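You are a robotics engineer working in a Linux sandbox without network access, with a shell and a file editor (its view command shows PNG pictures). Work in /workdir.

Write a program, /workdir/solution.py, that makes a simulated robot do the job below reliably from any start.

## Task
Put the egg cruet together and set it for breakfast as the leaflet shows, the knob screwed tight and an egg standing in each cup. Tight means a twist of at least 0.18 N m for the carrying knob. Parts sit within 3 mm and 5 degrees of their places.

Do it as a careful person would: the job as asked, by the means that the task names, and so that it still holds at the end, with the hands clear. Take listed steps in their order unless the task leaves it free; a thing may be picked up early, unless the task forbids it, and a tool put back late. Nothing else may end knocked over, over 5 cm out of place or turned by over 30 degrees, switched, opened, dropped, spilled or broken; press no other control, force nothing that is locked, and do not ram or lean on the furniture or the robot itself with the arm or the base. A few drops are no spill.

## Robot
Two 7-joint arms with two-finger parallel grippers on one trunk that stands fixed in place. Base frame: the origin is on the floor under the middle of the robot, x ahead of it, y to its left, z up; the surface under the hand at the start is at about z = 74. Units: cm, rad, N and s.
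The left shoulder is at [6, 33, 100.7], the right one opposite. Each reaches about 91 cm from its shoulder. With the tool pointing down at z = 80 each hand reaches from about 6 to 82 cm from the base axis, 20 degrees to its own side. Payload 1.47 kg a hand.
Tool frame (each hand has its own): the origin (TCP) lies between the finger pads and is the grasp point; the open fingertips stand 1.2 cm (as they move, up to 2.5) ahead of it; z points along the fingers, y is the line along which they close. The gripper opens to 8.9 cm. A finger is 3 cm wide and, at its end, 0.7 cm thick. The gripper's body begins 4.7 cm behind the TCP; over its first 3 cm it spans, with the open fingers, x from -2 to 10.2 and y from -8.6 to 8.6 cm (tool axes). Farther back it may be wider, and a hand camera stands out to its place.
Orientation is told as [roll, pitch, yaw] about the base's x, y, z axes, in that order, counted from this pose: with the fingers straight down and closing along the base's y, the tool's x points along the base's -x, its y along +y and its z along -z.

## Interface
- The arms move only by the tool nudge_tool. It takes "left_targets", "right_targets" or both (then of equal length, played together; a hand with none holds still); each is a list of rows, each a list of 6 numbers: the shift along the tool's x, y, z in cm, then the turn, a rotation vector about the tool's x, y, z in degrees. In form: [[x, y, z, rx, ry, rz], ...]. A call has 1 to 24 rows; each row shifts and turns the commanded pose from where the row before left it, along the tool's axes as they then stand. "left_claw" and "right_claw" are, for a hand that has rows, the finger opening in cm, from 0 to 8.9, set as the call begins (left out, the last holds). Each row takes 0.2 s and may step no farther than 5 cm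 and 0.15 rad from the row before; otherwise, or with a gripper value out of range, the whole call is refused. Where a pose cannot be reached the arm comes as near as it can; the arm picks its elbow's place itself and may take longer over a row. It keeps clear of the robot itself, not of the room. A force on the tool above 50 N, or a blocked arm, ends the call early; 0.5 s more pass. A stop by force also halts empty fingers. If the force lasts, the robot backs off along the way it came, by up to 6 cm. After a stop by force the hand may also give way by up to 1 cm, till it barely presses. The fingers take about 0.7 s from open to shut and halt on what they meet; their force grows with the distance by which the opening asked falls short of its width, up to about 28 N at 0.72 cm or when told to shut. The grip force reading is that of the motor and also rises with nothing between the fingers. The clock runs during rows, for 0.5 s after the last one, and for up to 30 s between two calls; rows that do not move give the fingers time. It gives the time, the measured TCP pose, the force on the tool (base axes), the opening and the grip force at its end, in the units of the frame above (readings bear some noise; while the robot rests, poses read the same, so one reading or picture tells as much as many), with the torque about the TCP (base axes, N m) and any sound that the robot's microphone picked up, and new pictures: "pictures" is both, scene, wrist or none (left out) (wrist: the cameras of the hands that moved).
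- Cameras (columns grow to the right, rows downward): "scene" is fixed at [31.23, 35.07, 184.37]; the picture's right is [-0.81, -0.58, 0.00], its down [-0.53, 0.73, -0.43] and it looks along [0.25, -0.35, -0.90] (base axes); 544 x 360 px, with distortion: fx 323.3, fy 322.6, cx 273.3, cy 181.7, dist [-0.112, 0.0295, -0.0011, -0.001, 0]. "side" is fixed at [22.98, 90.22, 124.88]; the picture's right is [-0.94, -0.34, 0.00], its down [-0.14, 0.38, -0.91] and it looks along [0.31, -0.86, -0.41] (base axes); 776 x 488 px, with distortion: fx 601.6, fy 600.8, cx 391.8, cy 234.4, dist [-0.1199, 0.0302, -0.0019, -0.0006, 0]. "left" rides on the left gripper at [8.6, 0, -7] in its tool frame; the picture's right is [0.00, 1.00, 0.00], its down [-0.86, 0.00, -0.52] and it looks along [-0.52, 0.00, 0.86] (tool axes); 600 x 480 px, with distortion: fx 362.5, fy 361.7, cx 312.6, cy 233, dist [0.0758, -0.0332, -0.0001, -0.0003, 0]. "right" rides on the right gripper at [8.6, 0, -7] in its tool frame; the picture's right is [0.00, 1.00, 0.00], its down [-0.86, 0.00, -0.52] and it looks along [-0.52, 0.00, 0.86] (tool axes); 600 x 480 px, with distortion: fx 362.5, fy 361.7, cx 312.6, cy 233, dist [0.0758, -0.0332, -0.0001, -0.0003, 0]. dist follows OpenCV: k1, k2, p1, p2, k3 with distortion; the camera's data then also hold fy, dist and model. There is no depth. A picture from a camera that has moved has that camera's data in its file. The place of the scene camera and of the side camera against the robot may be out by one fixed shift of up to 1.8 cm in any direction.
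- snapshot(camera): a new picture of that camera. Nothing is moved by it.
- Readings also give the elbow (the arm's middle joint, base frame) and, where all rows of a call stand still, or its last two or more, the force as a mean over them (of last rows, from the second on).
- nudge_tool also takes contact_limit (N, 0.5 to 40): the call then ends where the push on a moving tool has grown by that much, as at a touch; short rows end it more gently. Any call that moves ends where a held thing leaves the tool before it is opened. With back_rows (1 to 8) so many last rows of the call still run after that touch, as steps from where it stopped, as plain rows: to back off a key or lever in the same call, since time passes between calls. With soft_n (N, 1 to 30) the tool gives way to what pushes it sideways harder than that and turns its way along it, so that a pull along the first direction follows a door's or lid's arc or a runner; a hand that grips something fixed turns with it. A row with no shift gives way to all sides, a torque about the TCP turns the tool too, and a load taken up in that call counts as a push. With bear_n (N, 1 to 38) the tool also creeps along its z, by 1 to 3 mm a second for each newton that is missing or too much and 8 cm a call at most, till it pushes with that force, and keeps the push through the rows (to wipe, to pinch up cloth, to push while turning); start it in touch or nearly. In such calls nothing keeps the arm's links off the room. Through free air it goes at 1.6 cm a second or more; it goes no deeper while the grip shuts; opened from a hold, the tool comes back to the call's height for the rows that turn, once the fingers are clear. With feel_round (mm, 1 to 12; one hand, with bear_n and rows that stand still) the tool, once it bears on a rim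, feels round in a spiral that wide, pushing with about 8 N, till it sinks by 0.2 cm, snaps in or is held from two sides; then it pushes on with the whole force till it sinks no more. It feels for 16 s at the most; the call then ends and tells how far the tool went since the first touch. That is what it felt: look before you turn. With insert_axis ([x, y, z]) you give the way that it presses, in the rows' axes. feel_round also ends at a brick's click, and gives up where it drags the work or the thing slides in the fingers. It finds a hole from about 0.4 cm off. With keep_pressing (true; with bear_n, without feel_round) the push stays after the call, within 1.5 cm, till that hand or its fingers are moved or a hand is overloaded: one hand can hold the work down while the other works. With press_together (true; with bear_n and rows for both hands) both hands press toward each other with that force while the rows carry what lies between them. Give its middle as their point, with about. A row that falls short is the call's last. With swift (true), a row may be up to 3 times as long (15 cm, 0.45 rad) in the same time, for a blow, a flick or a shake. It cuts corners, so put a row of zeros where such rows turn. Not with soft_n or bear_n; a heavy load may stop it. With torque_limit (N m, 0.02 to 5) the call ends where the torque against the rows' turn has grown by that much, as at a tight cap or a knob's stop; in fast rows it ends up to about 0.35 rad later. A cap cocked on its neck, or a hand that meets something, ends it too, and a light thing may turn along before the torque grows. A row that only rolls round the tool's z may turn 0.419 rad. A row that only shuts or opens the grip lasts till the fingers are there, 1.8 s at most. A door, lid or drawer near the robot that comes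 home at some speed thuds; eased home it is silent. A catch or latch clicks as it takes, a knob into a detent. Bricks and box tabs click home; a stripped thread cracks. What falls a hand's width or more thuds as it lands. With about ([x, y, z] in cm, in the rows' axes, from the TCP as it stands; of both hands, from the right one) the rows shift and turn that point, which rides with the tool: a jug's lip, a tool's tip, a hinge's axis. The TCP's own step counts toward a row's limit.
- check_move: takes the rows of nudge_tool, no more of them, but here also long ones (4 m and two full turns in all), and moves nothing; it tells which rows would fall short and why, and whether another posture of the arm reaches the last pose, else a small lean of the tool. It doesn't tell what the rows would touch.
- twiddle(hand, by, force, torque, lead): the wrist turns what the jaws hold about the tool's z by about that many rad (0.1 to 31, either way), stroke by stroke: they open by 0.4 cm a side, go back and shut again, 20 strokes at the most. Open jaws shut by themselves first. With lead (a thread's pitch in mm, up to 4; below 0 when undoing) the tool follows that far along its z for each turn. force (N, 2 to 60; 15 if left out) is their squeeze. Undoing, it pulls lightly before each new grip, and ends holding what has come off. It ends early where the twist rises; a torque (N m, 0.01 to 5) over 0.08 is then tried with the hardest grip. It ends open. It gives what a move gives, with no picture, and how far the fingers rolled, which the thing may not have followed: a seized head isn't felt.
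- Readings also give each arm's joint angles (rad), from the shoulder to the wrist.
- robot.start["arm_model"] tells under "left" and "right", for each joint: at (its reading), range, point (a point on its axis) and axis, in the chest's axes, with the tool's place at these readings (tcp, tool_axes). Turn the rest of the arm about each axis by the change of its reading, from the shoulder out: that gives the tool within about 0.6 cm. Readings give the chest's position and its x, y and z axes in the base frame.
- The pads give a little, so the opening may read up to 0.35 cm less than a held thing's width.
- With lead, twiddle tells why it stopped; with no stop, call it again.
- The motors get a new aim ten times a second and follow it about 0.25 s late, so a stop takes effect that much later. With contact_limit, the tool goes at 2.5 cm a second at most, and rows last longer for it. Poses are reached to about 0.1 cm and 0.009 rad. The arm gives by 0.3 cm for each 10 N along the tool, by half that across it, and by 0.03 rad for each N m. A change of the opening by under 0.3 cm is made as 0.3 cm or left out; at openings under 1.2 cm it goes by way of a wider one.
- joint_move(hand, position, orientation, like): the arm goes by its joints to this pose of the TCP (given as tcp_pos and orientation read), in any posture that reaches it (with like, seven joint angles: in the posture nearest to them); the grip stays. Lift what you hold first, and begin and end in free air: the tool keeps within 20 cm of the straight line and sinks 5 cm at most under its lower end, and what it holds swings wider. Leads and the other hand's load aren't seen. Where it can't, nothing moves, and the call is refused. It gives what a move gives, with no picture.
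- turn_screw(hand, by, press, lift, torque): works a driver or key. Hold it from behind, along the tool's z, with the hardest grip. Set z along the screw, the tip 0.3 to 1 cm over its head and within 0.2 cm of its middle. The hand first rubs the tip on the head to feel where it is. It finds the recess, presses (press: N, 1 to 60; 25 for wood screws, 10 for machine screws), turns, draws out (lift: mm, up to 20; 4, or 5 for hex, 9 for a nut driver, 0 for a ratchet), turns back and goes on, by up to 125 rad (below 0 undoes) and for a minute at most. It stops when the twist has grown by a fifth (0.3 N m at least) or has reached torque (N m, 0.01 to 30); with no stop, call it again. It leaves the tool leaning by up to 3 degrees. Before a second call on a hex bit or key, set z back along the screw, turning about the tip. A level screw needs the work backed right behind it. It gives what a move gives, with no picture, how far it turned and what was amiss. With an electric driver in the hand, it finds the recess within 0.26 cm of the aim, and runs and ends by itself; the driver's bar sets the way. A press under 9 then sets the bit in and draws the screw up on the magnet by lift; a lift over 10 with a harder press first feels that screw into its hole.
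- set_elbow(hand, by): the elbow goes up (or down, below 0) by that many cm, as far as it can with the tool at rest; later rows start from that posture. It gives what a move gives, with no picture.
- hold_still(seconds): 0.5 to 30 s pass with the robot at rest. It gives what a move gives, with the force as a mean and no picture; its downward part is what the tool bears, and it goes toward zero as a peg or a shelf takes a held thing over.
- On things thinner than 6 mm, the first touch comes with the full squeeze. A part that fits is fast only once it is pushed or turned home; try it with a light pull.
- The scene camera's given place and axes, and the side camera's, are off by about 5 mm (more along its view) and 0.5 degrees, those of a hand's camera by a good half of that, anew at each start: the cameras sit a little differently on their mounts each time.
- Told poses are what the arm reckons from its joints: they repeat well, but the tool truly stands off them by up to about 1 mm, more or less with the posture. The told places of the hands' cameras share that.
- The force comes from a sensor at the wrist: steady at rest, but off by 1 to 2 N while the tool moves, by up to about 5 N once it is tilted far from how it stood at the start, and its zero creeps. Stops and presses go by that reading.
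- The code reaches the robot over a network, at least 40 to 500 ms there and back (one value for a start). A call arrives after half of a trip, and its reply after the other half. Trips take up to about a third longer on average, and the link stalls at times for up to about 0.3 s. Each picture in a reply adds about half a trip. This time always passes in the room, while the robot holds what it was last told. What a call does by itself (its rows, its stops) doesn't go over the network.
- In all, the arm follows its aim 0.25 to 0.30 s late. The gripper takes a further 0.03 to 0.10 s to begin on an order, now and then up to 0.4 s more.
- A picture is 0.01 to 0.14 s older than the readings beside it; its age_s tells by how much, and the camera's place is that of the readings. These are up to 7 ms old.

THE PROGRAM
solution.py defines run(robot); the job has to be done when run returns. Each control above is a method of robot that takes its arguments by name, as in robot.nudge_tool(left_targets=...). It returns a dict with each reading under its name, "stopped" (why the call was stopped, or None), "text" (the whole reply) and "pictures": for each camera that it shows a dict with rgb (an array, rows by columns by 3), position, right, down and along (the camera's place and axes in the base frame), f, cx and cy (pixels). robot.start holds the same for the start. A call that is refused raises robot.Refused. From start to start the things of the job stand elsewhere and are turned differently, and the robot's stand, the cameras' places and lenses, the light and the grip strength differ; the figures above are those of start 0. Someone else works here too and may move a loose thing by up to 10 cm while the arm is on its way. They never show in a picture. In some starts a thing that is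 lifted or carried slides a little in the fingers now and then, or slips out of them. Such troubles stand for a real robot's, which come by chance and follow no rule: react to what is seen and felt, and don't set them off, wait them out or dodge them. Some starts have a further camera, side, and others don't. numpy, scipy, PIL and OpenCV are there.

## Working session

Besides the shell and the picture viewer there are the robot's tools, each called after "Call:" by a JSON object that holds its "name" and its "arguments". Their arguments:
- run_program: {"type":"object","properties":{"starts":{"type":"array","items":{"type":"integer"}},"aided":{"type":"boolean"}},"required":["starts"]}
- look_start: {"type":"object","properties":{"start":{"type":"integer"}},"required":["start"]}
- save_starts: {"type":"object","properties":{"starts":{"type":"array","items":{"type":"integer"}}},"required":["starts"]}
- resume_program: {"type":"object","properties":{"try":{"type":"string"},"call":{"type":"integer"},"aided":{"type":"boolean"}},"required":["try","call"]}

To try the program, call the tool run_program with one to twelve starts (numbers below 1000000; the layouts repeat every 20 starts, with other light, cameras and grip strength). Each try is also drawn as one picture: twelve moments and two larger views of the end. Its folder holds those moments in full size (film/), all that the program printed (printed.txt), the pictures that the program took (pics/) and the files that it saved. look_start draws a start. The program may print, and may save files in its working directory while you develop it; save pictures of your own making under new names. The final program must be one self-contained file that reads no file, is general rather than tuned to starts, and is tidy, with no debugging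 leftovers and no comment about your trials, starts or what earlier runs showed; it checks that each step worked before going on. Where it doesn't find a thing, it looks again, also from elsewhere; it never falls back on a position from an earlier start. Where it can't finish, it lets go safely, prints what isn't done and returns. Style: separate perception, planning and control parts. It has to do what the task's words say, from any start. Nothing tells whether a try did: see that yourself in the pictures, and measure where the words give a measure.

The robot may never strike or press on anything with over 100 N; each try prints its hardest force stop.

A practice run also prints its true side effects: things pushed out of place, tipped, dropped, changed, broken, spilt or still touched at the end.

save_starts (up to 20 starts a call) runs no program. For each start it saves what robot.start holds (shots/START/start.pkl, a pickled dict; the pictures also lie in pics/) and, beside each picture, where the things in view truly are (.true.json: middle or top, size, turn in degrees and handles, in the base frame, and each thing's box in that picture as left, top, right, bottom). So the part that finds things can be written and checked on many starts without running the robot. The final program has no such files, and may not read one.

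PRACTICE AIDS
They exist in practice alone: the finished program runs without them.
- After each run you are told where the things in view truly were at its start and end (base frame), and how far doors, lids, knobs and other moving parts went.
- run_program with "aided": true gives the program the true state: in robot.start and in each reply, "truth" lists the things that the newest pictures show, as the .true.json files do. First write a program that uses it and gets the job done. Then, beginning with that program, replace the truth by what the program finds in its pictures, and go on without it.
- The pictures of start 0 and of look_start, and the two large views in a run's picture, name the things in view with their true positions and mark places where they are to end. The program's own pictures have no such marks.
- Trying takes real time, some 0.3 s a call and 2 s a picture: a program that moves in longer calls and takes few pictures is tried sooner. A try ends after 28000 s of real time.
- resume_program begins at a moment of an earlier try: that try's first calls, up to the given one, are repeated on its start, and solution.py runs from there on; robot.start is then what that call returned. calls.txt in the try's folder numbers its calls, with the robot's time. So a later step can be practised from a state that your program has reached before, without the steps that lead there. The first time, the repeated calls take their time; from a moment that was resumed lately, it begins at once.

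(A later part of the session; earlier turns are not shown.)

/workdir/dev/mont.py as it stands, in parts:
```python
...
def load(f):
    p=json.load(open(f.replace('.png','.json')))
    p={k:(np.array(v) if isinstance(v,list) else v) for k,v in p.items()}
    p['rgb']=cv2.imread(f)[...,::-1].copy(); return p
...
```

```bash
cd /workdir; cat src/22_models.py src/26_leaflet.py src/36_held.py; cat dev/hook.py dev/build.py
```

```text
PAINTS = ("tan", "brown", "yellow", "blue", "white", "dark", "plain")


def band(paint, radius, height, slope=0.0):
    """Spots of paint round a turned shape, as rows of point, normal and paint number."""
    radial = turn(Z, np.arange(0, 360, 30))[:, :3, 0]
    return np.column_stack([radius * radial + height * Z, unit(radial + slope * Z), np.full(12, PAINTS.index(paint))])


def patch(paint, points, normal):
    return np.column_stack([points, np.tile(normal, (len(points), 1)), np.full(len(points), PAINTS.index(paint))])


def disc(paint, radius, height, normal):
    return patch(paint, band(paint, radius, height)[::2, :3], normal)


@dataclass(eq=False)
class Model:
    """A kind of thing. Its z runs from foot to top; rests are the tilts at which it is likely to lie.

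    A turned thing looks the same all round its z, a reversible one is the same upside down,
    and one that stands can be left on its foot on a flat top.
    """
    name: str
    shapes: list
    spots: list
    solids: Solids
    height: float = 0.0
    rests: tuple = (0,)
    turned: bool = False
    reversible: bool = False
    stands: bool = True

    def edges(self, eyes):
        return [np.concatenate(parts, 1) for parts in zip(*(shape.edges(eyes) for shape in self.shapes))]

    def paint(self, eyes):
        """The spots of paint, their paint numbers and, for each eye, which of them face it."""
        spots = np.concatenate(self.spots)
        facing = (unit(eyes[:, None] - spots[:, :3]) * spots[:, 3:6]).sum(-1) > 0.35
        return spots[:, :3], spots[:, 6].astype(int), facing

    @cached_property
    def hull(self):
        """Points all over the surface."""
        return self.edges(100 * unit(lattice((-1, 0.1, 1), (-1, 0.1, 1), (-0.8, 0.1, 0.8))))[0].reshape(-1, 3)

    def centre(self, pose):
        return place(pose, self.height / 2 * Z)

    def lowest(self, pose):
        return place(pose, self.hull)[..., 2].min(-1)

    @cached_property
    def twins(self):
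        """The changes of pose that leave it as it is."""
        spins = turn(Z, np.arange(0, 360, 15 if self.turned else 180))
        return products([np.eye(4), shift(z=self.height) @ turn(Y, 180)][:1 + self.reversible], spins)

    @cached_property
    def tumbles(self):
        """Changes of pose that tip it over every way about its middle."""
        tips = products(turn(Z, np.arange(0, 360, 60 if self.turned else 180)),
                        turn(Y, (35, 70, 105, 145)[:3 if self.reversible else 4]))
        return shift(z=self.height / 2) @ tips @ shift(z=-self.height / 2)

    def aligned(self, pose, like):
        """The pose that means the same as the given one and is most like the other."""
        pose = max(pose @ self.twins, key=lambda twin: (twin[:3, :3] * like[:3, :3]).sum())
        return frame((swing(like[:3, 2], pose[:3, 2]) @ like)[:3, :3], pose[:3, 3]) if self.turned else pose

    def levelled(self, pose):
        """The same pose, for a turned thing with its y level."""
        heading = np.degrees(np.arctan2(pose[1, 2], pose[0, 2]))
        return shift(*pose[:3, 3]) @ turn(Z, heading) @ turn(Y, angle(pose[:3, 2], Z)) if self.turned else pose

    def deviation(self, pose, wanted):
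        """How far it is from the wanted pose: in cm, and in degrees of lean and of turn in all."""
        pose = self.aligned(pose, wanted)
        return np.array([np.linalg.norm(self.centre(pose) - self.centre(wanted)), angle(pose[:3, 2], wanted[:3, 2]),
                         np.degrees(np.linalg.norm(rotation_between(pose, wanted)))])

    def resting(self, tilts, step=15):
        """Poses on the plane z = 0 with the middle over the origin, at every heading that makes a difference."""
        poses = np.concatenate([
            turn(Z, np.arange(0, 1 if self.turned and tilt % 180 == 0 else 360, step))
            @ turn(Y, tilt) @ shift(z=-self.height / 2) for tilt in tilts])
        return shift(z=-self.lowest(poses)) @ poses


POT = Model("pot",
            [Lathe([(1.45, 0), (1.45, 4.52), (1.38, 4.55), (1.38, 5.25), (1.14, 5.6)],
                   rings=[(1.45, 0), (1.45, 4.53), (1.14, 5.6)])],
            [band("plain", 1.45, height) for height in (0.9, 2.2, 3.5)] + [disc("plain", 0.7, 5.6, Z)],
            cylinder(1.45, (0, 5.6)), 5.6, (0, 90), True)
COLUMN = Model("column",
               [Lathe([(1.2, 0), (1.2, 0.5), (1.08, 1.0), (1.08, 3.9), (1.2, 4.4), (1.2, 4.9)],
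                      rings=[(1.2, 0), (1.2, 4.9), (0.8, 0), (0.8, 4.9)], step=0.25)],
               [band("tan", 1.1, height) for height in (0.6, 1.8, 3.1, 4.3)]
               + [disc("tan", 1.0, 0, -Z), disc("tan", 1.0, 4.9, Z)],
               cylinder(1.2, (0, 4.9)), 4.9, (0, 90), True, True)
KNOB = Model("knob",
             [Lathe([(1.1, 0), (1.1, 0.37), (0.69, 0.82), (0.59, 3.1), (1.43, 3.6), (1.43, 5.0), (0.9, 5.6)],
                    rings=[(1.1, 0), (1.1, 0.37), (1.43, 3.6), (0.9, 5.6)], step=0.25)],
             [band("plain", 0.6, 2.0), band("plain", 1.4, 4.3), disc("plain", 0.5, 5.6, Z), disc("plain", 0.7, 0, -Z)],
             cylinder(1.1, (0, 0.7)) + cylinder(0.7, (0.7, 3.1)) + cylinder(1.43, (3.1, 5.6)), 5.6, (0, 85, 180), True)
CUP = Model("cup",
            [Lathe([(1.65, 0), (1.71, 0.76), (1.15, 1.22), (1.15, 1.57), (1.89, 2.3), (2.18, 2.9), (2.3, 3.6),
                    (2.42, 4.42)],
                   rings=[(1.65, 0), (1.71, 0.76), (1.86, 2.31), (2.08, 2.67), (2.28, 3.32), (2.29, 4.46)])],
            [band("blue", 1.71, 0.4), band("blue", 2.0, 2.5, -0.5), band("blue", 2.4, 3.9, -0.1),
             disc("white", 1.4, 4.3, Z), disc("white", 1.0, 0, -Z)],
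            cylinder(1.71, (0, 2.1)) + cylinder(2.2, (2.1, 2.9)) + cylinder(2.45, (2.9, 4.4)), 4.4, (0, 79, 180), True)
EGG = Model("egg", [Ovoid(2.145, 0, 5.7, taper=0.1, count=60)],
            [band("tan", *ring) for ring in ((1.0, 0.3, -3), (1.9, 1.3, -0.5), (2.15, 2.6, 0), (1.8, 4.1, 0.5),
                                             (1.0, 5.3, 2))],
            cylinder(1.55, (0, 5.7)) + cylinder(1.95, (0.7, 4.7)) + cylinder(2.15, (1.4, 3.8)), 5.7, (0, 88), True,
            stands=False)

SPOON_HOLES = (-3.2, 3.2, -5.8, 5.8)
BAR = Model("spoon bar",
            [Slab(0, 1, [(0, 0, 1.3, 7.1, 1.3)],
                  holes=[(0, 0, 0.57, 0.57, 0)] + [(0, y, 0.53, 0.53, 0.53) for y in SPOON_HOLES])],
            [patch("tan", lattice((-0.6, 0.6), (-4.5, -2, -1.2, 1.2, 2, 4.5), (z,)), normal)
             for z, normal in ((1, Z), (0, -Z))]
            + [patch("tan", lattice((1.3 * side,), span(5, 2), (0.5,)), side * X) for side in (-1, 1)],
            box((-1.3, 1.3), (-7.1, 7.1), (0, 1), 1.3), 1.0, (0, 35, 90), reversible=True)
SPOON_RADIUS = 0.34
SPOON = Model("spoon",
              [Lathe([(0.2, 0), (SPOON_RADIUS, 0.2), (SPOON_RADIUS, 7.25), (0.24, 8.65)], rings=[(0.2, 0)]),
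               Ovoid(1.03, 8.65, 11.7, flatness=0.34, count=36)],
              [band("yellow", 0.1, height) for height in (3.5, 5.5, 7.5)]
              + [band("yellow", 0.2, 9.7), band("yellow", 0.2, 10.7), disc("yellow", 0.1, 11, Z)],
              cylinder(SPOON_RADIUS, (0, 8.65)) + box((-0.35, 0.35), (-1.03, 1.03), (8.65, 11.7), 0.35), 11.7, (90,),
              stands=False)

CUP_SEATS = [(4.7, -3.6), (4.7, 3.6), (-4.7, -3.6), (-4.7, 3.6)]
POT_SEATS = {"salt pot": 9.0, "pepper pot": -9.0}
BASE_THICKNESS, POST_HEIGHT, STUD_HEIGHT = 1.7, 5.85, 6.9
BASE_SLAB = box((-7.8, 7.8), (-11.5, 11.5), (-BASE_THICKNESS, 0), 4.0)
POST = box((-0.5, 0.5), (-0.5, 0.5), (0, POST_HEIGHT)) + cylinder(0.3, (POST_HEIGHT, STUD_HEIGHT))
BASE = Model("base",
             [Slab(-0.6, 0, holes=[(x, y, 1.75, 1.75, 1.75) for x, y in CUP_SEATS]
                   + [(0, y, 1.5, 1.5, 1.5) for y in POT_SEATS.values()], step=0.35),
              Slab(-0.6, 0, holes=[(0, y, 0.485, 0.485, 0.485) for y in SPOON_HOLES], step=0.2)],
             [patch("white", lattice((-2.5, 2.5), (-7.5, -1.5, 1.5, 7.5)), Z)], BASE_SLAB + POST)

TABLE = Model("table", [Slab(-0.1, 0, [(0, 0, 40, 60, 0)], step=2.0)],
              [patch("white", lattice((-36, -25, 0), (-56, 56)), Z)], box((-40, 40), (-60, 60), (-10, 0)))
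WALLS = box((-140, 60), (-80, -60), (-70, 200)) + box((40, 60), (-80, 160), (-70, 200)) \
    + box((-100, -77), (-80, 160), (-70, 200))
TRAY_HEIGHT = 0.9
TRAY = Model("tray", [Slab(0, TRAY_HEIGHT, [(0, 0, 12.6, 13.6, 1.5)], step=1.0)],
             [patch("dark", lattice((-11.8, 11.8), span(12, 4), (TRAY_HEIGHT,)), Z),
              patch("dark", lattice(span(8, 4), (-12.8, 12.8), (TRAY_HEIGHT,)), Z)],
             box((-12.6, 12.6), (-13.6, 13.6), (0, TRAY_HEIGHT), 1.5))
RINGS = [(x, y) for x in (-0.3, -8.5) for y in (9.2, 1.0)]
RACK_HOLES, RACK_DEPTH, RACK_ON_TRAY = (6.75, 2.25, -2.25, -6.75), 3.1, shift(8.45, 3.9, 4.0)
RACK = Model("rack",
             [Slab(-0.1, 0, [(0, 0, 1.2, 8.25, 0)], step=0.5),
              Slab(-0.1, 0, holes=[(0, y, 0.39, 0.39, 0.39) for y in RACK_HOLES], step=0.15)],
             [patch("dark", lattice((0,), RACK_HOLES), Z)], box((-1.25, 1.25), (-8.3, 8.3), (-4.0, 0)))
TRAY_FITTINGS = sum((cylinder(2.0, (0, 1.8), x, y) for x, y in RINGS), RACK.solids.at(RACK_ON_TRAY))
LEAFLET_LEAN = turn(Y, -60)
LEAFLET = Model("leaflet", [Slab(-0.1, 0, [(14.85, 0, 14.85, 21, 0)], step=1.0)],
                [patch("white", lattice((0.5, 29), span(20, 4)), Z)], box((0, 29.7), (-21, 21), (-8, 0)))
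TEA_BOX = Model("tea box",
                [Slab(0, 4.2, [(0, 0, 6.2, 9.5, 0)], step=1.0), Slab(5.3, 5.4, holes=[(0, 0, 4.7, 8.0, 0)], step=1.0)],
                [patch("brown", lattice((-5.4, 0), (-8.7, -4, 4, 8.7), (4.2,)), Z),
                 patch("brown", lattice((-6.2,), (-8.7, -5, 5, 8.7), (1,)), -X),
                 patch("plain", lattice((-7.2,), span(9, 3)), Z)],
                box((-6.2, 6.2), (-9.5, 9.5), (0, 5.4)))


@dataclass(eq=False)
class Place:
    """A pose for a part, which goes down the last depth into a seat or a hole.

    The leaflet's places have names; on names the place that one is in, if that isn't the base itself.
    """
    model: Model
    pose: np.ndarray
    depth: float = 0.0
    name: str = ""
    on: str = ""

    @property
    def in_rack(self):
        return self.model is SPOON and self.depth > 0 and not self.name

    @property
    def rise(self):
        """How high above it a part is free to be carried."""
        return max(self.depth + 2.5, 5.0)

    @property
    def slack(self):
        """How far above it a part may seem to come to rest and yet be in; the knob still has to be screwed down."""
        if not self.depth:
            return 1.0
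        return (THREAD_LENGTH + self.depth) / 2 if self.model is KNOB else 0.55

    def keeps(self, short, retried):
        """Whether a part that stops so far short may be let go, since it may just have slid down in the fingers."""
        if self.model is SPOON:
            return short < 2.2
        return short < (1.3 if retried and self.model is not KNOB else self.slack)

    def at(self, pose):
        return replace(self, pose=pose @ self.pose)


SEAT_DEPTH, POT_DEPTH, SPOON_DEPTH, EGG_HEIGHT = 0.8, 0.8, 0.8, 1.95
THREAD_LENGTH, THREAD_PITCH = 0.6, 0.1
BAR_TOP = COLUMN.height + BAR.height
LEAFLET_STEPS = (
    [Place(COLUMN, shift(), STUD_HEIGHT, "column"),
     Place(BAR, shift(z=COLUMN.height), STUD_HEIGHT - COLUMN.height, "spoon bar"),
     Place(KNOB, shift(z=BAR_TOP), STUD_HEIGHT - BAR_TOP, "knob")]
    + [Place(CUP, shift(x, y, -SEAT_DEPTH), SEAT_DEPTH, f"cup {k + 1}") for k, (x, y) in enumerate(CUP_SEATS)]
    + [Place(EGG, shift(x, y, EGG_HEIGHT - SEAT_DEPTH), CUP.height - EGG_HEIGHT, f"egg {k + 1}", f"cup {k + 1}")
       for k, (x, y) in enumerate(CUP_SEATS)]
    + [Place(POT, shift(0, y, -POT_DEPTH), POT_DEPTH, name) for name, y in POT_SEATS.items()]
    + [Place(SPOON, shift(0, y, -SPOON_DEPTH), BAR_TOP + SPOON_DEPTH, f"spoon {k + 1}", "spoon bar")
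       for k, y in enumerate(SPOON_HOLES)])
TRAY_HOLDERS = ([Place(EGG, shift(x, y, TRAY_HEIGHT + 0.2), 0.7) for x, y in RINGS]
                + [Place(SPOON, RACK_ON_TRAY @ shift(y=y, z=-RACK_DEPTH), RACK_DEPTH) for y in RACK_HOLES])


FIRM = (1e-3, 1e-3, 1e-3, 1e-4, 1e-4, 1e-4)
GRIPPED = (0.2, 0.05, 0.2, 0.04, 0.1, 0.04)
ASKEW = (0.3, 0.1, 0.3, 0.2, 0.2, 0.2)


def end_on(model, pose, view):
    """Whether it is a spoon that the view looks along, so that its outline tells nothing."""
    return model is SPOON and angle(view.eye - model.centre(pose), pose[:3, 2]) < 20


@dataclass
class Hold:
    """A part in a hand: its pose in the tool's frame, the opening, and how the hand's camera last made it out.

    The camera's fit has errors of its own, but they stay the same, so a change in it tells a slide.
    Where the part was hidden at the first look, its pose as gripped has to stand in for that fit.
    """
    part: Part
    pose: np.ndarray
    width: float
    seen: Fit = None

    def size_up(self, view, tool, blockers):
        """Find where the closing fingers have pushed the part; a spoon is too thin to tell, and stays where it was."""
        model = self.part.model
        spread = FIRM if model is SPOON else SLIDING
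        found = fit(model, tool @ self.pose, [view], blockers, spread, reaches=(14, 8, 5, 3, 2))
        dbg('held', self.width, (inverse(tool) @ found.pose - self.pose)[:3, 3], 'q %.2f %.2f %.1f' % (found.outline, found.paint, found.sight), err(model, found.pose))  #DBG
        self.pose = model.aligned(inverse(tool) @ found.pose, self.pose)
        self.follow(view, tool, blockers)

    def size_up_askew(self, view, tool, blockers):
        """Find how far a part that was taken askew has turned to lie flat on the pads."""
        model = self.part.model
        axis = self.pose[:3, 0 if model is BAR and self.width > 1.8 else 2]
        flat = swing(axis, np.sign(axis[1]) * Y if model is BAR else axis * [1, 0, 1])
        turns = np.outer((0, 0.33, 0.67, 1), rotation_between(np.eye(4), flat))
        poses = self.swung(self.pose, frame(Rotation.from_rotvec(turns).as_matrix()))
        guesses = list(tool @ poses) + self.slides(shift(y=-model.centre(poses[-1])[1]) @ poses[-1], view, tool)
        found = max((fit(model, guess, [view], blockers, ASKEW, tool[:3, :3], reaches=(14, 8, 5, 3, 2))
                     for guess in guesses), key=lambda f: f.outline)
        dbg('askew', self.width, model.deviation(inverse(tool) @ found.pose, self.pose), 'q %.2f %.2f %.1f' % (found.outline, found.paint, found.sight), show(model, found.pose), err(model, found.pose))  #DBG
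        self.pose = model.aligned(inverse(tool) @ found.pose, self.pose)
        self.follow(view, tool, blockers)

    def swung(self, pose, turns):
        """A pose in the tool's frame after each of the turns about the pads."""
        pads = shift(z=fingertip(self.width) - 0.8)
        return pads @ turns @ inverse(pads) @ pose

    def slides(self, pose, view, tool):
        """The likeliest poses in the room that the part may have slid to from a pose in the tool's frame."""
        shifts = lattice(span(1.5, 0.15), (0,), span(1.5, 0.15)) @ tool[:3, :3].T
        poses = tool @ self.swung(pose, turn(Y, span(40, 5)))
        return [match for _, match in best_matches(self.part.model, poses, shifts, [view], 3, 0.3)]

    def follow(self, view, tool, blockers):
        """Take a new view into account; tells whether the part shows in it as well as it did."""
        model = self.part.model

        def sight(guess, spread=GRIPPED):
            found = fit(model, guess, [view], blockers, spread, tool[:3, :3], reaches=(8, 5, 3, 2))
            found.pose = model.aligned(inverse(tool) @ found.pose, self.pose)
            return found

        if self.seen is None:
            first = sight(tool @ self.pose)
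            self.seen = first if first.outline > DOUBTFUL and first.sight > 0.2 else Fit(self.pose)
            return True
        if end_on(model, tool @ self.pose, view):
            return True
        guesses = [tool @ self.seen.pose] + self.slides(self.seen.pose, view, tool)
        fits, still = [sight(guess) for guess in guesses], sight(guesses[0], FIRM)
        found = max(fits, key=lambda f: f.outline - model.deviation(f.pose, self.seen.pose) @ (0.08, 0, 0.004))
        slide = found.pose @ inverse(self.seen.pose)
        ends = place(self.pose, [0 * Z, model.height * Z])  #DBG
        dbg('follow', model.name, (place(slide, ends) - ends).ravel(), np.degrees(rotation_between(self.seen.pose, found.pose)), 'q %.2f %.2f still %.2f was %.2f' % (found.outline, found.sight, still.outline, self.seen.outline), 'SLID' * int(still.outline < 0.75 * found.outline))  #DBG
        if found.outline < 0.5 * self.seen.outline:
            return False
        if still.outline < 0.75 * found.outline and (self.seen.sight or found.outline > SURE and found.sight > 0.2):
            self.pose, self.seen = slide @ self.pose, found
        return True


# ---- development hook (never in the final file) ----
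import os, pickle, time, sys
np.set_printoptions(suppress=True, linewidth=200, precision=2)
_LOG = None; _TRUTH = []; _CLOCK = [0]; _N = [0]; _PICS = [0]
def dbg(*a):
    s = ' '.join('%.2f' % x if isinstance(x, (float, np.floating)) else str(x) for x in a)
    if _LOG: print('[%d %.0f %.0f]' % (_N[0], _CLOCK[0], time.process_time()), s, file=_LOG, flush=True)
    elif VERBOSE: print(s)
VERBOSE = True
def show(model, pose):
    return '%s t%.0f h%.0f' % (model.centre(pose).round(2), angle(pose[:3, 2], Z), np.degrees(np.arctan2(pose[1, 2], pose[0, 2])))
_NAMES = {'column': 'wooden column', 'cup': 'egg cup', 'egg': 'boiled egg', 'spoon': 'egg spoon'}
def err(model, pose):
    c = [t for t in _TRUTH if t['name'].endswith(model.name)]
    if not c: return ''
    t = min(c, key=lambda t: np.linalg.norm(t['centre'] - model.centre(pose)))
    return 'ERR %s truth tilt %s' % ((model.centre(pose) - t['centre']).round(2), t['tilt'])
_D = [0]
def dump(name, views, scene, part=None, pose=None, base=None):
    if not _LOG: return
    sol = lambda s: (s.poses, s.halves, s.roundings)
    out = [dict(pic=v._pic, pose=v.pose, told=v.told, hand=sol(v.hand)) for v in views]
    pickle.dump(dict(views=out, base=scene.base, table=scene.table, trays=scene.trays, furn=sol(scene.furniture), parts=[(p.model.name, p.pose) for p in scene.parts if p is not part],
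                     part=part and (part.model.name, part.pose), pose=pose, basefit=base, truth=list(_TRUTH)), open('d%03d_%s.pkl' % (_N[0], name), 'wb'))
def desc(t):
    if not t.put: return '%s:%.1f(t%.0f>0)@t999 fetch'%('L' if t.body.side>0 else 'R',t.pick.cost,angle(t.pick.tool[:3,2],-Z))
    return '%s:%.1f+%.1f+%.1f(t%.0f>%.0f)%s'%('L' if t.body.side>0 else 'R',t.grip.cost,t.pick.cost,t.put.cost,angle(t.pick.tool[:3,2],-Z),angle(t.put.tool[:3,2],-Z),'' if t.target.name else '@t%.0f'%angle(t.target.pose[:3,2],Z))
_view_init = View.__init__
def _vi(self, picture, *a, **k):
    _view_init(self, picture, *a, **k); self._pic = picture
View.__init__ = _vi
class Spy:
    def __init__(s, robot): s.r = robot; s.start = robot.start; s.Refused = robot.Refused; s.last = robot.start
    def __getattr__(s, name):
        def f(**k):
            _N[0] += 1
            try: r = getattr(s.r, name)(**k)
            except s.Refused as e: dbg('REFUSED', name, e, np.round(k.get('position', 0), 1), np.round(k.get('like', 0), 2), 'from', np.round(s.last.get(k.get('hand', 'left') + '_joint angles'), 2)); raise
            _CLOCK[0] = r.get('clock', _CLOCK[0]); s.last = r
            if r.get('truth') is not None and r.get('pictures'): _TRUTH[:] = r['truth']
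            extra = [l for l in r.get('text', '').split('\n') if l and not l.startswith(('clock', 'left_', 'right_', 'chest', 'truth', 'left joints', 'right joints'))]
            if r.get('stopped') or any('sound' in e or 'hear' in e for e in extra) or name == 'twiddle' or k.get('feel_round'): dbg('   >>', name, str(r.get('stopped')).split('; the comm')[0].replace('the force on the tool changed by as much as was asked', 'touch'), '|', ' | '.join(e for e in extra if not e.startswith('stopped'))[:200])
            return r
        return f
def hooked(main):
    def run(robot):
        global _LOG
        _LOG = open('log.txt', 'w')
        try:
            import re; from json import load as _l; from glob import glob as _g
            s = int(re.search(r'start(\d+)', os.getcwd()).group(1)) % 20
            _TRUTH[:] = [t for f in _g(f'/workdir/shots/{s}/pics/*.true.json') for t in _l(open(f))['things']]
        except Exception as e: dbg('no truth', e)
        number = int(re.search(r'start(\d+)', os.getcwd()).group(1))
        if 500 <= number < 600:
            globals()['MOST_SETBACKS'] = 30
            _deliver = Handler.deliver; drops = []; rng = np.random.default_rng(number)
            def deliver(self, arm, grip, target, reach):
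                if target.model is SPOON and target.name and len(drops) < 6 and (target.name not in drops or rng.random() < 0.4):
                    drops.append(target.name)
                    f = rng.choice([0, rng.uniform(0.1, 1), rng.uniform(0.5, 1), 1])
                    way = f * (shift(z=target.rise) @ reach.tool - arm.pose)[:3, 3]; way[:2] += rng.normal(size=2)
                    way[2] = (shift(z=target.rise) @ reach.tool - arm.pose)[2, 3] if f else 0
                    self.arms.try_travel(arm, shift(*way) @ arm.pose @ turn(X, rng.normal() * 4), arm.joints)
                    hold, arm.hold = arm.hold, None
                    hold.part.pose = arm.pose @ hold.pose; arm.set_opening(2.0)
                    dbg('TEST DROP', f, arm.pose[:3, 3])
                    raise Slip(hold.part)
                _deliver(self, arm, grip, target, reach)
            Handler.deliver = deliver
        try: main(Spy(robot))
        except Exception:
            import traceback; dbg(traceback.format_exc()); print('CRASH', traceback.format_exc()[-300:])
        import resource; dbg("end", "maxrss MB", resource.getrusage(resource.RUSAGE_SELF).ru_maxrss // 1024)
    return run
import glob,sys
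src=''.join(open(f).read() for f in sorted(glob.glob('/workdir/src/*.py')))
if sys.argv[1:]==['final']:
    src=''.join(l for l in src.splitlines(True) if not l.rstrip().endswith('#DBG'))
    open('/workdir/solution.py','w').write(src.rstrip()+'\n')
else:
    src+=open('/workdir/dev/hook.py').read()
    for f in sys.argv[1:]: src+=open(f).read()
    src+='\nrun = hooked(run)\n'
    open('/workdir/solution.py','w').write(src)
compile(open('/workdir/solution.py').read(),'solution.py','exec')
```

```bash
cd /workdir; ls runs/030_start137/pics | grep png | sed 's/.png//' | tr '\n' ' ' | cut -c1-6000; echo; awk '$2>1200 && $2<1700' runs/030_start137/calls.txt | awk '{printf "%s:%s:%s ", $1,$2,substr($4,1,1)}'; echo; cat runs/030_start137/pics/$(ls runs/030_start137/pics | grep json | tail -1)
```

```text
000_left 000_right 000_scene 000_side 013_left 016_left 020_left 024_left 027_left 033_left 037_left 040_left 043_left 045_left 048_left 050_left 057_right 060_right 064_right 068_right 070_right 077_right 082_right 085_right 087_right 090_right 092_right 094_right 099_left 1005_left 101_left 104_left 1051_left 107_left 1105_left 1107_left 1109_left 1111_left 1113_left 1115_left 1118_left 111_left 1123_left 1128_left 1132_left 1135_right 1137_right 1139_right 1141_right 1143_right 1145_right 1149_right 1154_right 1159_right 1163_right 1165_right 1169_right 1171_right 1173_right 1177_right 1182_right 1187_right 1197_right 1201_right 1205_right 1208_right 1214_right 1228_right 122_left 1232_right 1236_left 1239_left 1245_left 1249_left 124_left 1252_left 1255_left 1258_left 1266_left 126_left 1270_left 1273_left 1277_left 1282_right 1285_right 1289_right 1298_right 1306_right 1318_right 1323_right 1325_right 1329_right 132_left 1331_right 1335_right 1339_right 1341_right 1343_right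 1345_right 1347_right 1349_right 134_left 1353_right 1359_right 1364_right 1368_right 1371_left 1373_left 1375_left 1377_left 1379_left 1381_left 1384_left 1389_left 138_left 1394_left 1398_left 1401_left 1404_left 1407_left 1410_left 1413_left 1418_left 1422_left 1425_left 1428_left 1441_left 1444_left 1447_left 1450_left 1453_left 1458_left 1460_left 1463_left 1466_left 146_left 1474_left 1486_left 1489_left 1492_left 1495_left 1498_left 1502_left 1507_left 1511_left 1514_left 1522_left 1530_left 1544_left 1547_left 1549_left 1556_left 155_left 1565_left 1567_left 1572_right 1577_right 1582_right 1592_right 1596_right 1598_right 159_left 1601_right 1608_right 1618_right 161_left 1621_right 1623_right 1627_right 1631_right 1634_right 1638_right 1647_right 164_left 1660_right 1665_right 1670_right 1675_right 1680_right 1684_right 1689_left 168_left 1694_left 1699_left 1703_left 171_left 177_left 184_left 187_left 189_left 192_left 196_left 209_left 212_left 214_left 216_left 220_left 223_left 227_left 235_left 241_left 244_left 248_left 252_left 255_left 259_left 269_left 272_left 274_left 276_left 278_left 281_left 287_left 294_left 297_left 300_left 306_left 309_left 312_left 316_left 325_left 331_left 333_left 337_left 341_left 344_left 348_left 356_left 358_left 363_left 366_left 370_left 373_left 377_left 386_left 389_left 391_left 395_left 399_right 403_right 407_right 415_right 418_right 421_right 424_right 427_right 430_right 436_right 446_right 449_right 454_right 457_right 462_right 470_right 474_right 476_right 482_right 484_right 487_right 490_right 495_right 502_right 505_right 513_right 520_right 522_right 527_left 530_left 536_left 546_left 549_left 554_right 557_right 563_right 567_right 574_right 582_right 588_right 591_right 594_right 600_right 608_right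 611_right 613_right 618_right 620_right 623_right 628_right 637_right 651_right 657_right 661_right 664_right 668_right 670_right 673_left 676_left 679_left 687_left 696_left 712_left 714_left 716_left 718_left 720_left 723_left 726_left 731_left 736_left 740_left 743_right 745_right 747_right 749_right 751_right 753_right 757_right 762_right 767_right 772_right 774_right 777_right 780_right 782_right 784_right 789_right 797_right 809_right 814_right 817_right 820_right 826_right 837_right 842_right 846_right 849_right 853_right 862_right 874_right 880_right 883_right 887_right 893_right 897_right 904_right 913_right 917_right 923_left 926_left 932_left 941_left 949_left 959_left 

500:1201.6:n 501:1202.9:j 502:1204.9:j 503:1205.9:n 504:1210.2:j 505:1212.2:j 506:1214.3:j 507:1216.4:j 508:1218.3:j 509:1220.6:n 510:1224.4:n 511:1226.4:n 512:1229.6:n 513:1230.6:n 514:1234.0:j 515:1236.9:j 516:1238.9:j 517:1240.9:j 518:1242.1:j 519:1243.1:n 520:1245.7:n 521:1248.9:n 522:1250.1:n 523:1252.3:n 524:1254.2:j 525:1256.0:j 526:1257.4:n 527:1258.4:n 528:1259.8:j 529:1262.0:j 530:1264.3:j 531:1266.5:j 532:1267.9:j 533:1268.9:n 534:1271.7:j 535:1273.9:j 536:1275.3:n 537:1279.1:n 538:1280.5:n 539:1281.5:n 540:1284.9:n 541:1286.9:j 542:1289.0:j 543:1291.0:j 544:1292.2:j 545:1293.2:n 546:1295.4:n 547:1299.7:n 548:1300.9:n 549:1303.0:n 550:1304.6:j 551:1306.0:n 552:1307.0:n 553:1308.8:j 554:1310.5:j 555:1311.5:n 556:1314.7:j 557:1315.7:n 558:1317.9:j 559:1319.9:j 560:1322.1:j 561:1324.1:j 562:1325.1:n 563:1327.7:j 564:1329.1:n 565:1332.9:n 566:1334.3:n 567:1335.3:n 568:1338.9:n 569:1340.3:j 570:1342.0:j 571:1343.2:j 572:1344.2:n 573:1345.9:n 574:1349.0:n 575:1350.7:n 576:1367.7:n 577:1369.2:n 578:1371.3:n 579:1372.4:j 580:1373.4:n 581:1375.2:n 582:1378.4:n 583:1380.0:n 584:1396.0:n 585:1397.4:n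 586:1399.0:n 587:1416.0:n 588:1417.7:n 589:1419.7:n 590:1422.2:j 591:1424.5:j 592:1426.7:j 593:1428.1:n 594:1429.1:n 595:1431.4:j 596:1433.4:j 597:1435.5:j 598:1437.5:j 599:1438.5:j 600:1439.5:n 601:1442.5:j 602:1444.8:j 603:1445.8:n 604:1448.4:j 605:1450.6:j 606:1451.6:n 607:1453.8:j 608:1455.8:j 609:1457.8:j 610:1458.8:n 611:1460.9:j 612:1461.9:n 613:1465.2:j 614:1468.1:j 615:1470.3:n 616:1474.1:n 617:1475.5:n 618:1476.5:n 619:1481.6:n 620:1482.8:j 621:1483.9:n 622:1485.5:n 623:1488.6:n 624:1490.2:n 625:1507.2:n 626:1508.6:n 627:1510.7:n 628:1511.8:j 629:1512.8:n 630:1514.5:n 631:1517.6:n 632:1519.2:n 633:1536.2:n 634:1537.6:n 635:1539.7:n 636:1540.8:j 637:1541.8:n 638:1543.4:n 639:1546.6:n 640:1548.2:n 641:1565.2:n 642:1566.6:n 643:1568.7:n 644:1570.7:j 645:1571.9:j 646:1575.1:n 647:1576.3:n 648:1578.3:n 649:1579.4:n 650:1581.2:j 651:1582.9:j 652:1584.5:n 653:1585.5:n 654:1587.6:j 655:1588.6:n 656:1591.0:j 657:1592.8:n 658:1595.1:j 659:1596.1:n 660:1597.6:j 661:1598.6:n 662:1600.9:j 663:1601.9:n 664:1604.3:j 665:1606.6:j 666:1607.6:n 667:1610.1:j 668:1612.4:j 669:1614.7:j 670:1617.0:j 671:1618.0:n 672:1620.6:j 673:1622.9:j 674:1625.2:j 675:1627.5:j 676:1628.5:n 677:1630.8:j 678:1632.7:j 679:1634.7:j 680:1635.7:n 681:1637.5:j 682:1639.6:j 683:1640.6:n 684:1642.4:j 685:1643.4:n 686:1645.0:j 687:1646.1:n 688:1648.3:j 689:1649.4:n 690:1651.0:j 691:1652.0:n 692:1654.8:j 693:1655.8:n 694:1658.8:j 695:1660.7:j 696:1662.8:j 697:1663.8:n 698:1666.3:j 699:1668.8:j 700:1671.2:j 701:1673.5:j 702:1674.5:n 703:1677.1:j 704:1679.5:j 705:1681.8:j 706:1684.1:j 707:1685.1:n 708:1687.2:j 709:1689.1:j 710:1691.0:j 711:1692.0:n 712:1694.7:j 713:1695.7:n 714:1697.6:j 715:1699.3:j 
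{"position": [65.33, -2.05, 93.36], "right": [0.7027, 0.7116, 0.004], "down": [0.3412, -0.3419, 0.8756], "along": [0.6244, -0.6138, -0.483], "f": 362.5, "cx": 312.6, "cy": 233.0, "fy": 361.7, "dist": [0.0758, -0.0332, -0.0001, -0.0003, 0], "model": "radial", "age_s": 0.026}
```

```bash
cd /workdir; cat dev/mont.py; python - <<'E'
from PIL import Image, ImageDraw
import json
names=['582_right','588_right','591_right','594_right','600_right','608_right','637_right','651_right','657_right']
W=Image.new('RGB',(1800,1440))
for i,n in enumerate(names):
    im=Image.open(f'runs/030_start137/pics/{n}.png').convert('RGB'); ImageDraw.Draw(im).text((5,5),n,fill='yellow')
    W.paste(im,((i%3)*600,(i//3)*480))
    j=json.load(open(f'runs/030_start137/pics/{n}.json')); print(n,j['position'],j['along'])
W.save('tmp/a.png')
E
```

```text
import sys, pickle, numpy as np, cv2, os
def mont(ims, cols, out, labels=None):
    h=max(i.shape[0] for i in ims); w=max(i.shape[1] for i in ims)
    rows=(len(ims)+cols-1)//cols
    M=np.zeros((rows*h,cols*w,3),np.uint8)
    for k,i in enumerate(ims):
        i=i.copy()
        if i.ndim==2: i=np.dstack([i]*3)
        if labels: cv2.putText(i,str(labels[k]),(5,20),cv2.FONT_HERSHEY_SIMPLEX,0.6,(255,255,0),2)
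        M[(k//cols)*h:(k//cols)*h+i.shape[0],(k%cols)*w:(k%cols)*w+i.shape[1]]=i
    cv2.imwrite(out,M[...,::-1])
def start(s): return pickle.load(open(f'/workdir/shots/{s}/start.pkl','rb'))
import json,glob
def truth(s):
    out=[]
    for f in sorted(glob.glob(f'/workdir/shots/{s}/pics/*.true.json')):
        for t in json.load(open(f))['things']:
            if not any(o['name']==t['name'] and o['centre']==t['centre'] for o in out): out.append(t)
    return out
def load(f):
    p=json.load(open(f.replace('.png','.json')))
    p={k:(np.array(v) if isinstance(v,list) else v) for k,v in p.items()}
    p['rgb']=cv2.imread(f)[...,::-1].copy(); return p
def log(run): return pickle.load(open(f'/workdir/runs/{run}/log.pkl','rb'))
582_right [54.57, 8.93, 90.26] [-0.37, 0.6327, -0.6804]
588_right [35.7, 16.78, 90.35] [0.7067, 0.1886, -0.6818]
591_right [42.19, 14.56, 91.16] [0.3277, 0.3385, -0.882]
594_right [45.63, 18.15, 88.01] [0.3321, 0.332, -0.8829]
600_right [66.68, -13.79, 86.66] [-0.2305, 0.845, -0.4825]
608_right [69.45, -13.41, 92.65] [-0.3652, 0.6332, -0.6824]
637_right [63.43, -6.65, 100.02] [-0.0042, 0.7182, -0.6958]
651_right [51.59, 10.43, 95.43] [0.6342, -0.3664, -0.6809]
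657_right [57.36, -11.99, 90.53] [0.3623, 0.8315, -0.421]
```

View /workdir/tmp/a.png

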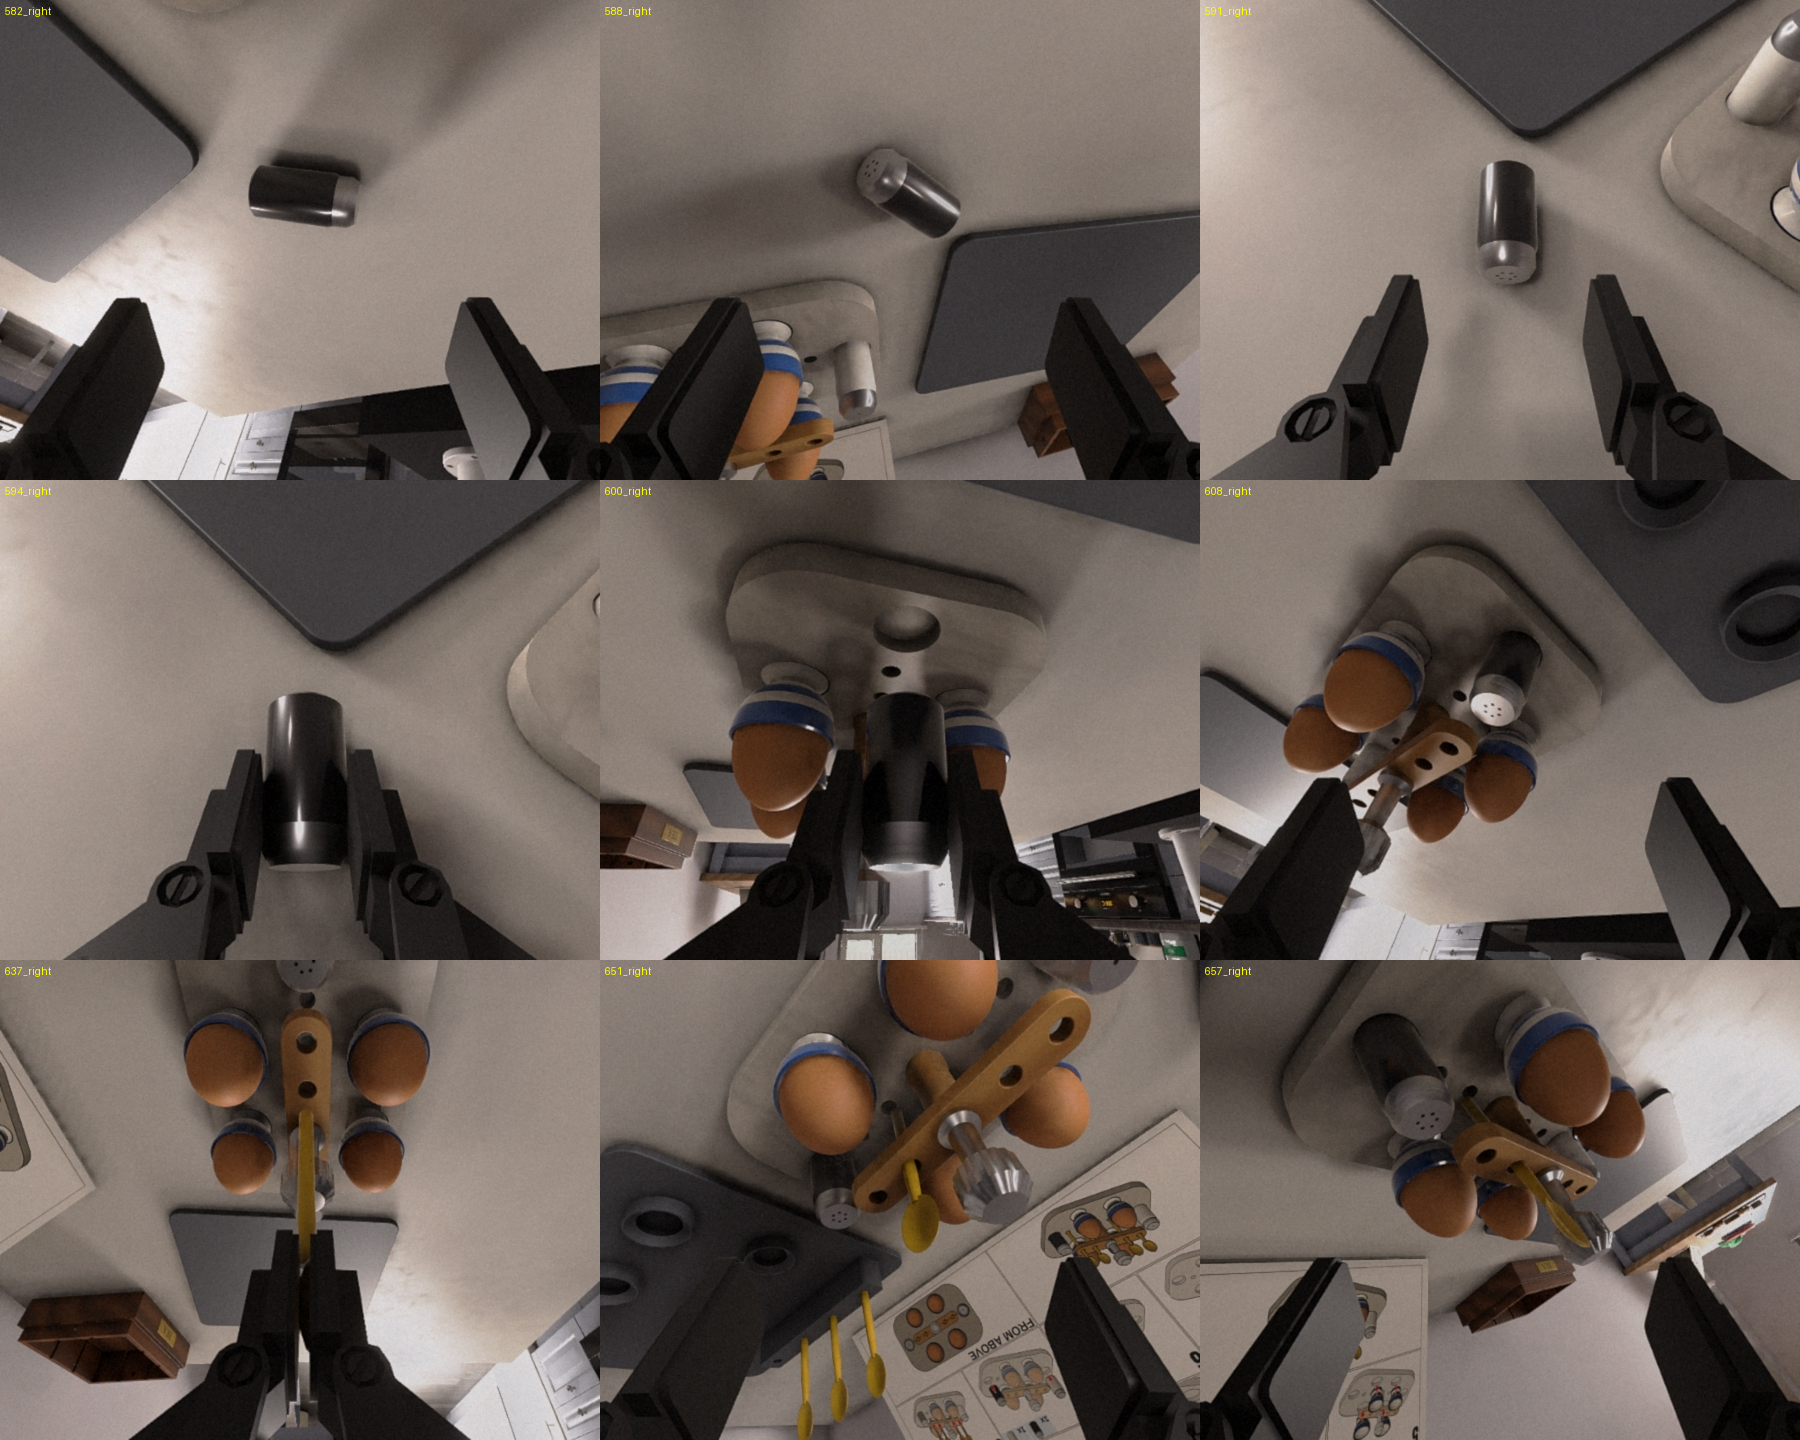

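```bash
cd /workdir; python - <<'E'
from PIL import Image, ImageDraw
import json
names=['673_left','676_left','679_left','687_left','696_left','712_left','714_left','731_left','736_left']
names=['664_right','668_right','670_right','673_left','676_left','679_left','687_left','696_left','712_left']
W=Image.new('RGB',(1500,1200))
for i,n in enumerate(names):
    im=Image.open(f'runs/030_start137/pics/{n}.png').convert('RGB').resize((500,400)); ImageDraw.Draw(im).text((5,5),n,fill='red')
    W.paste(im,((i%3)*500,(i//3)*400))
    j=json.load(open(f'runs/030_start137/pics/{n}.json')); print(n,j['position'],j['along'],j['right'])
W.save('tmp/a.png')
E
```

```text
664_right [50.36, -8.62, 89.62] [0.6666, 0.6707, -0.3251] [-0.7084, 0.7058, 0.0036]
668_right [47.04, 10.34, 91.21] [0.8304, -0.367, -0.4192] [0.5421, 0.706, 0.4557]
670_right [62.82, 10.22, 100.45] [-0.053, -0.3649, -0.9296] [0.6663, -0.7062, 0.2393]
673_left [60.6, -5.23, 99.49] [0.1223, 0.5407, -0.8323] [-0.9909, 0.0193, -0.133]
676_left [61.4, -4.96, 93.61] [0.124, 0.5433, -0.8304] [-0.9911, 0.0281, -0.1296]
679_left [63.33, -4.66, 102.55] [-0.0007, 0.5149, -0.8573] [-1.0, 0.003, 0.0027]
687_left [63.34, -4.74, 102.6] [0.0015, 0.5161, -0.8565] [-1.0, 0.0063, 0.0021]
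696_left [63.38, -4.71, 102.5] [-0.0026, 0.5196, -0.8544] [-1.0, 0.0029, 0.0048]
712_left [73.5, 19.68, 109.07] [-0.0004, -0.004, -1.0] [0.0003, -1.0, 0.004]
```

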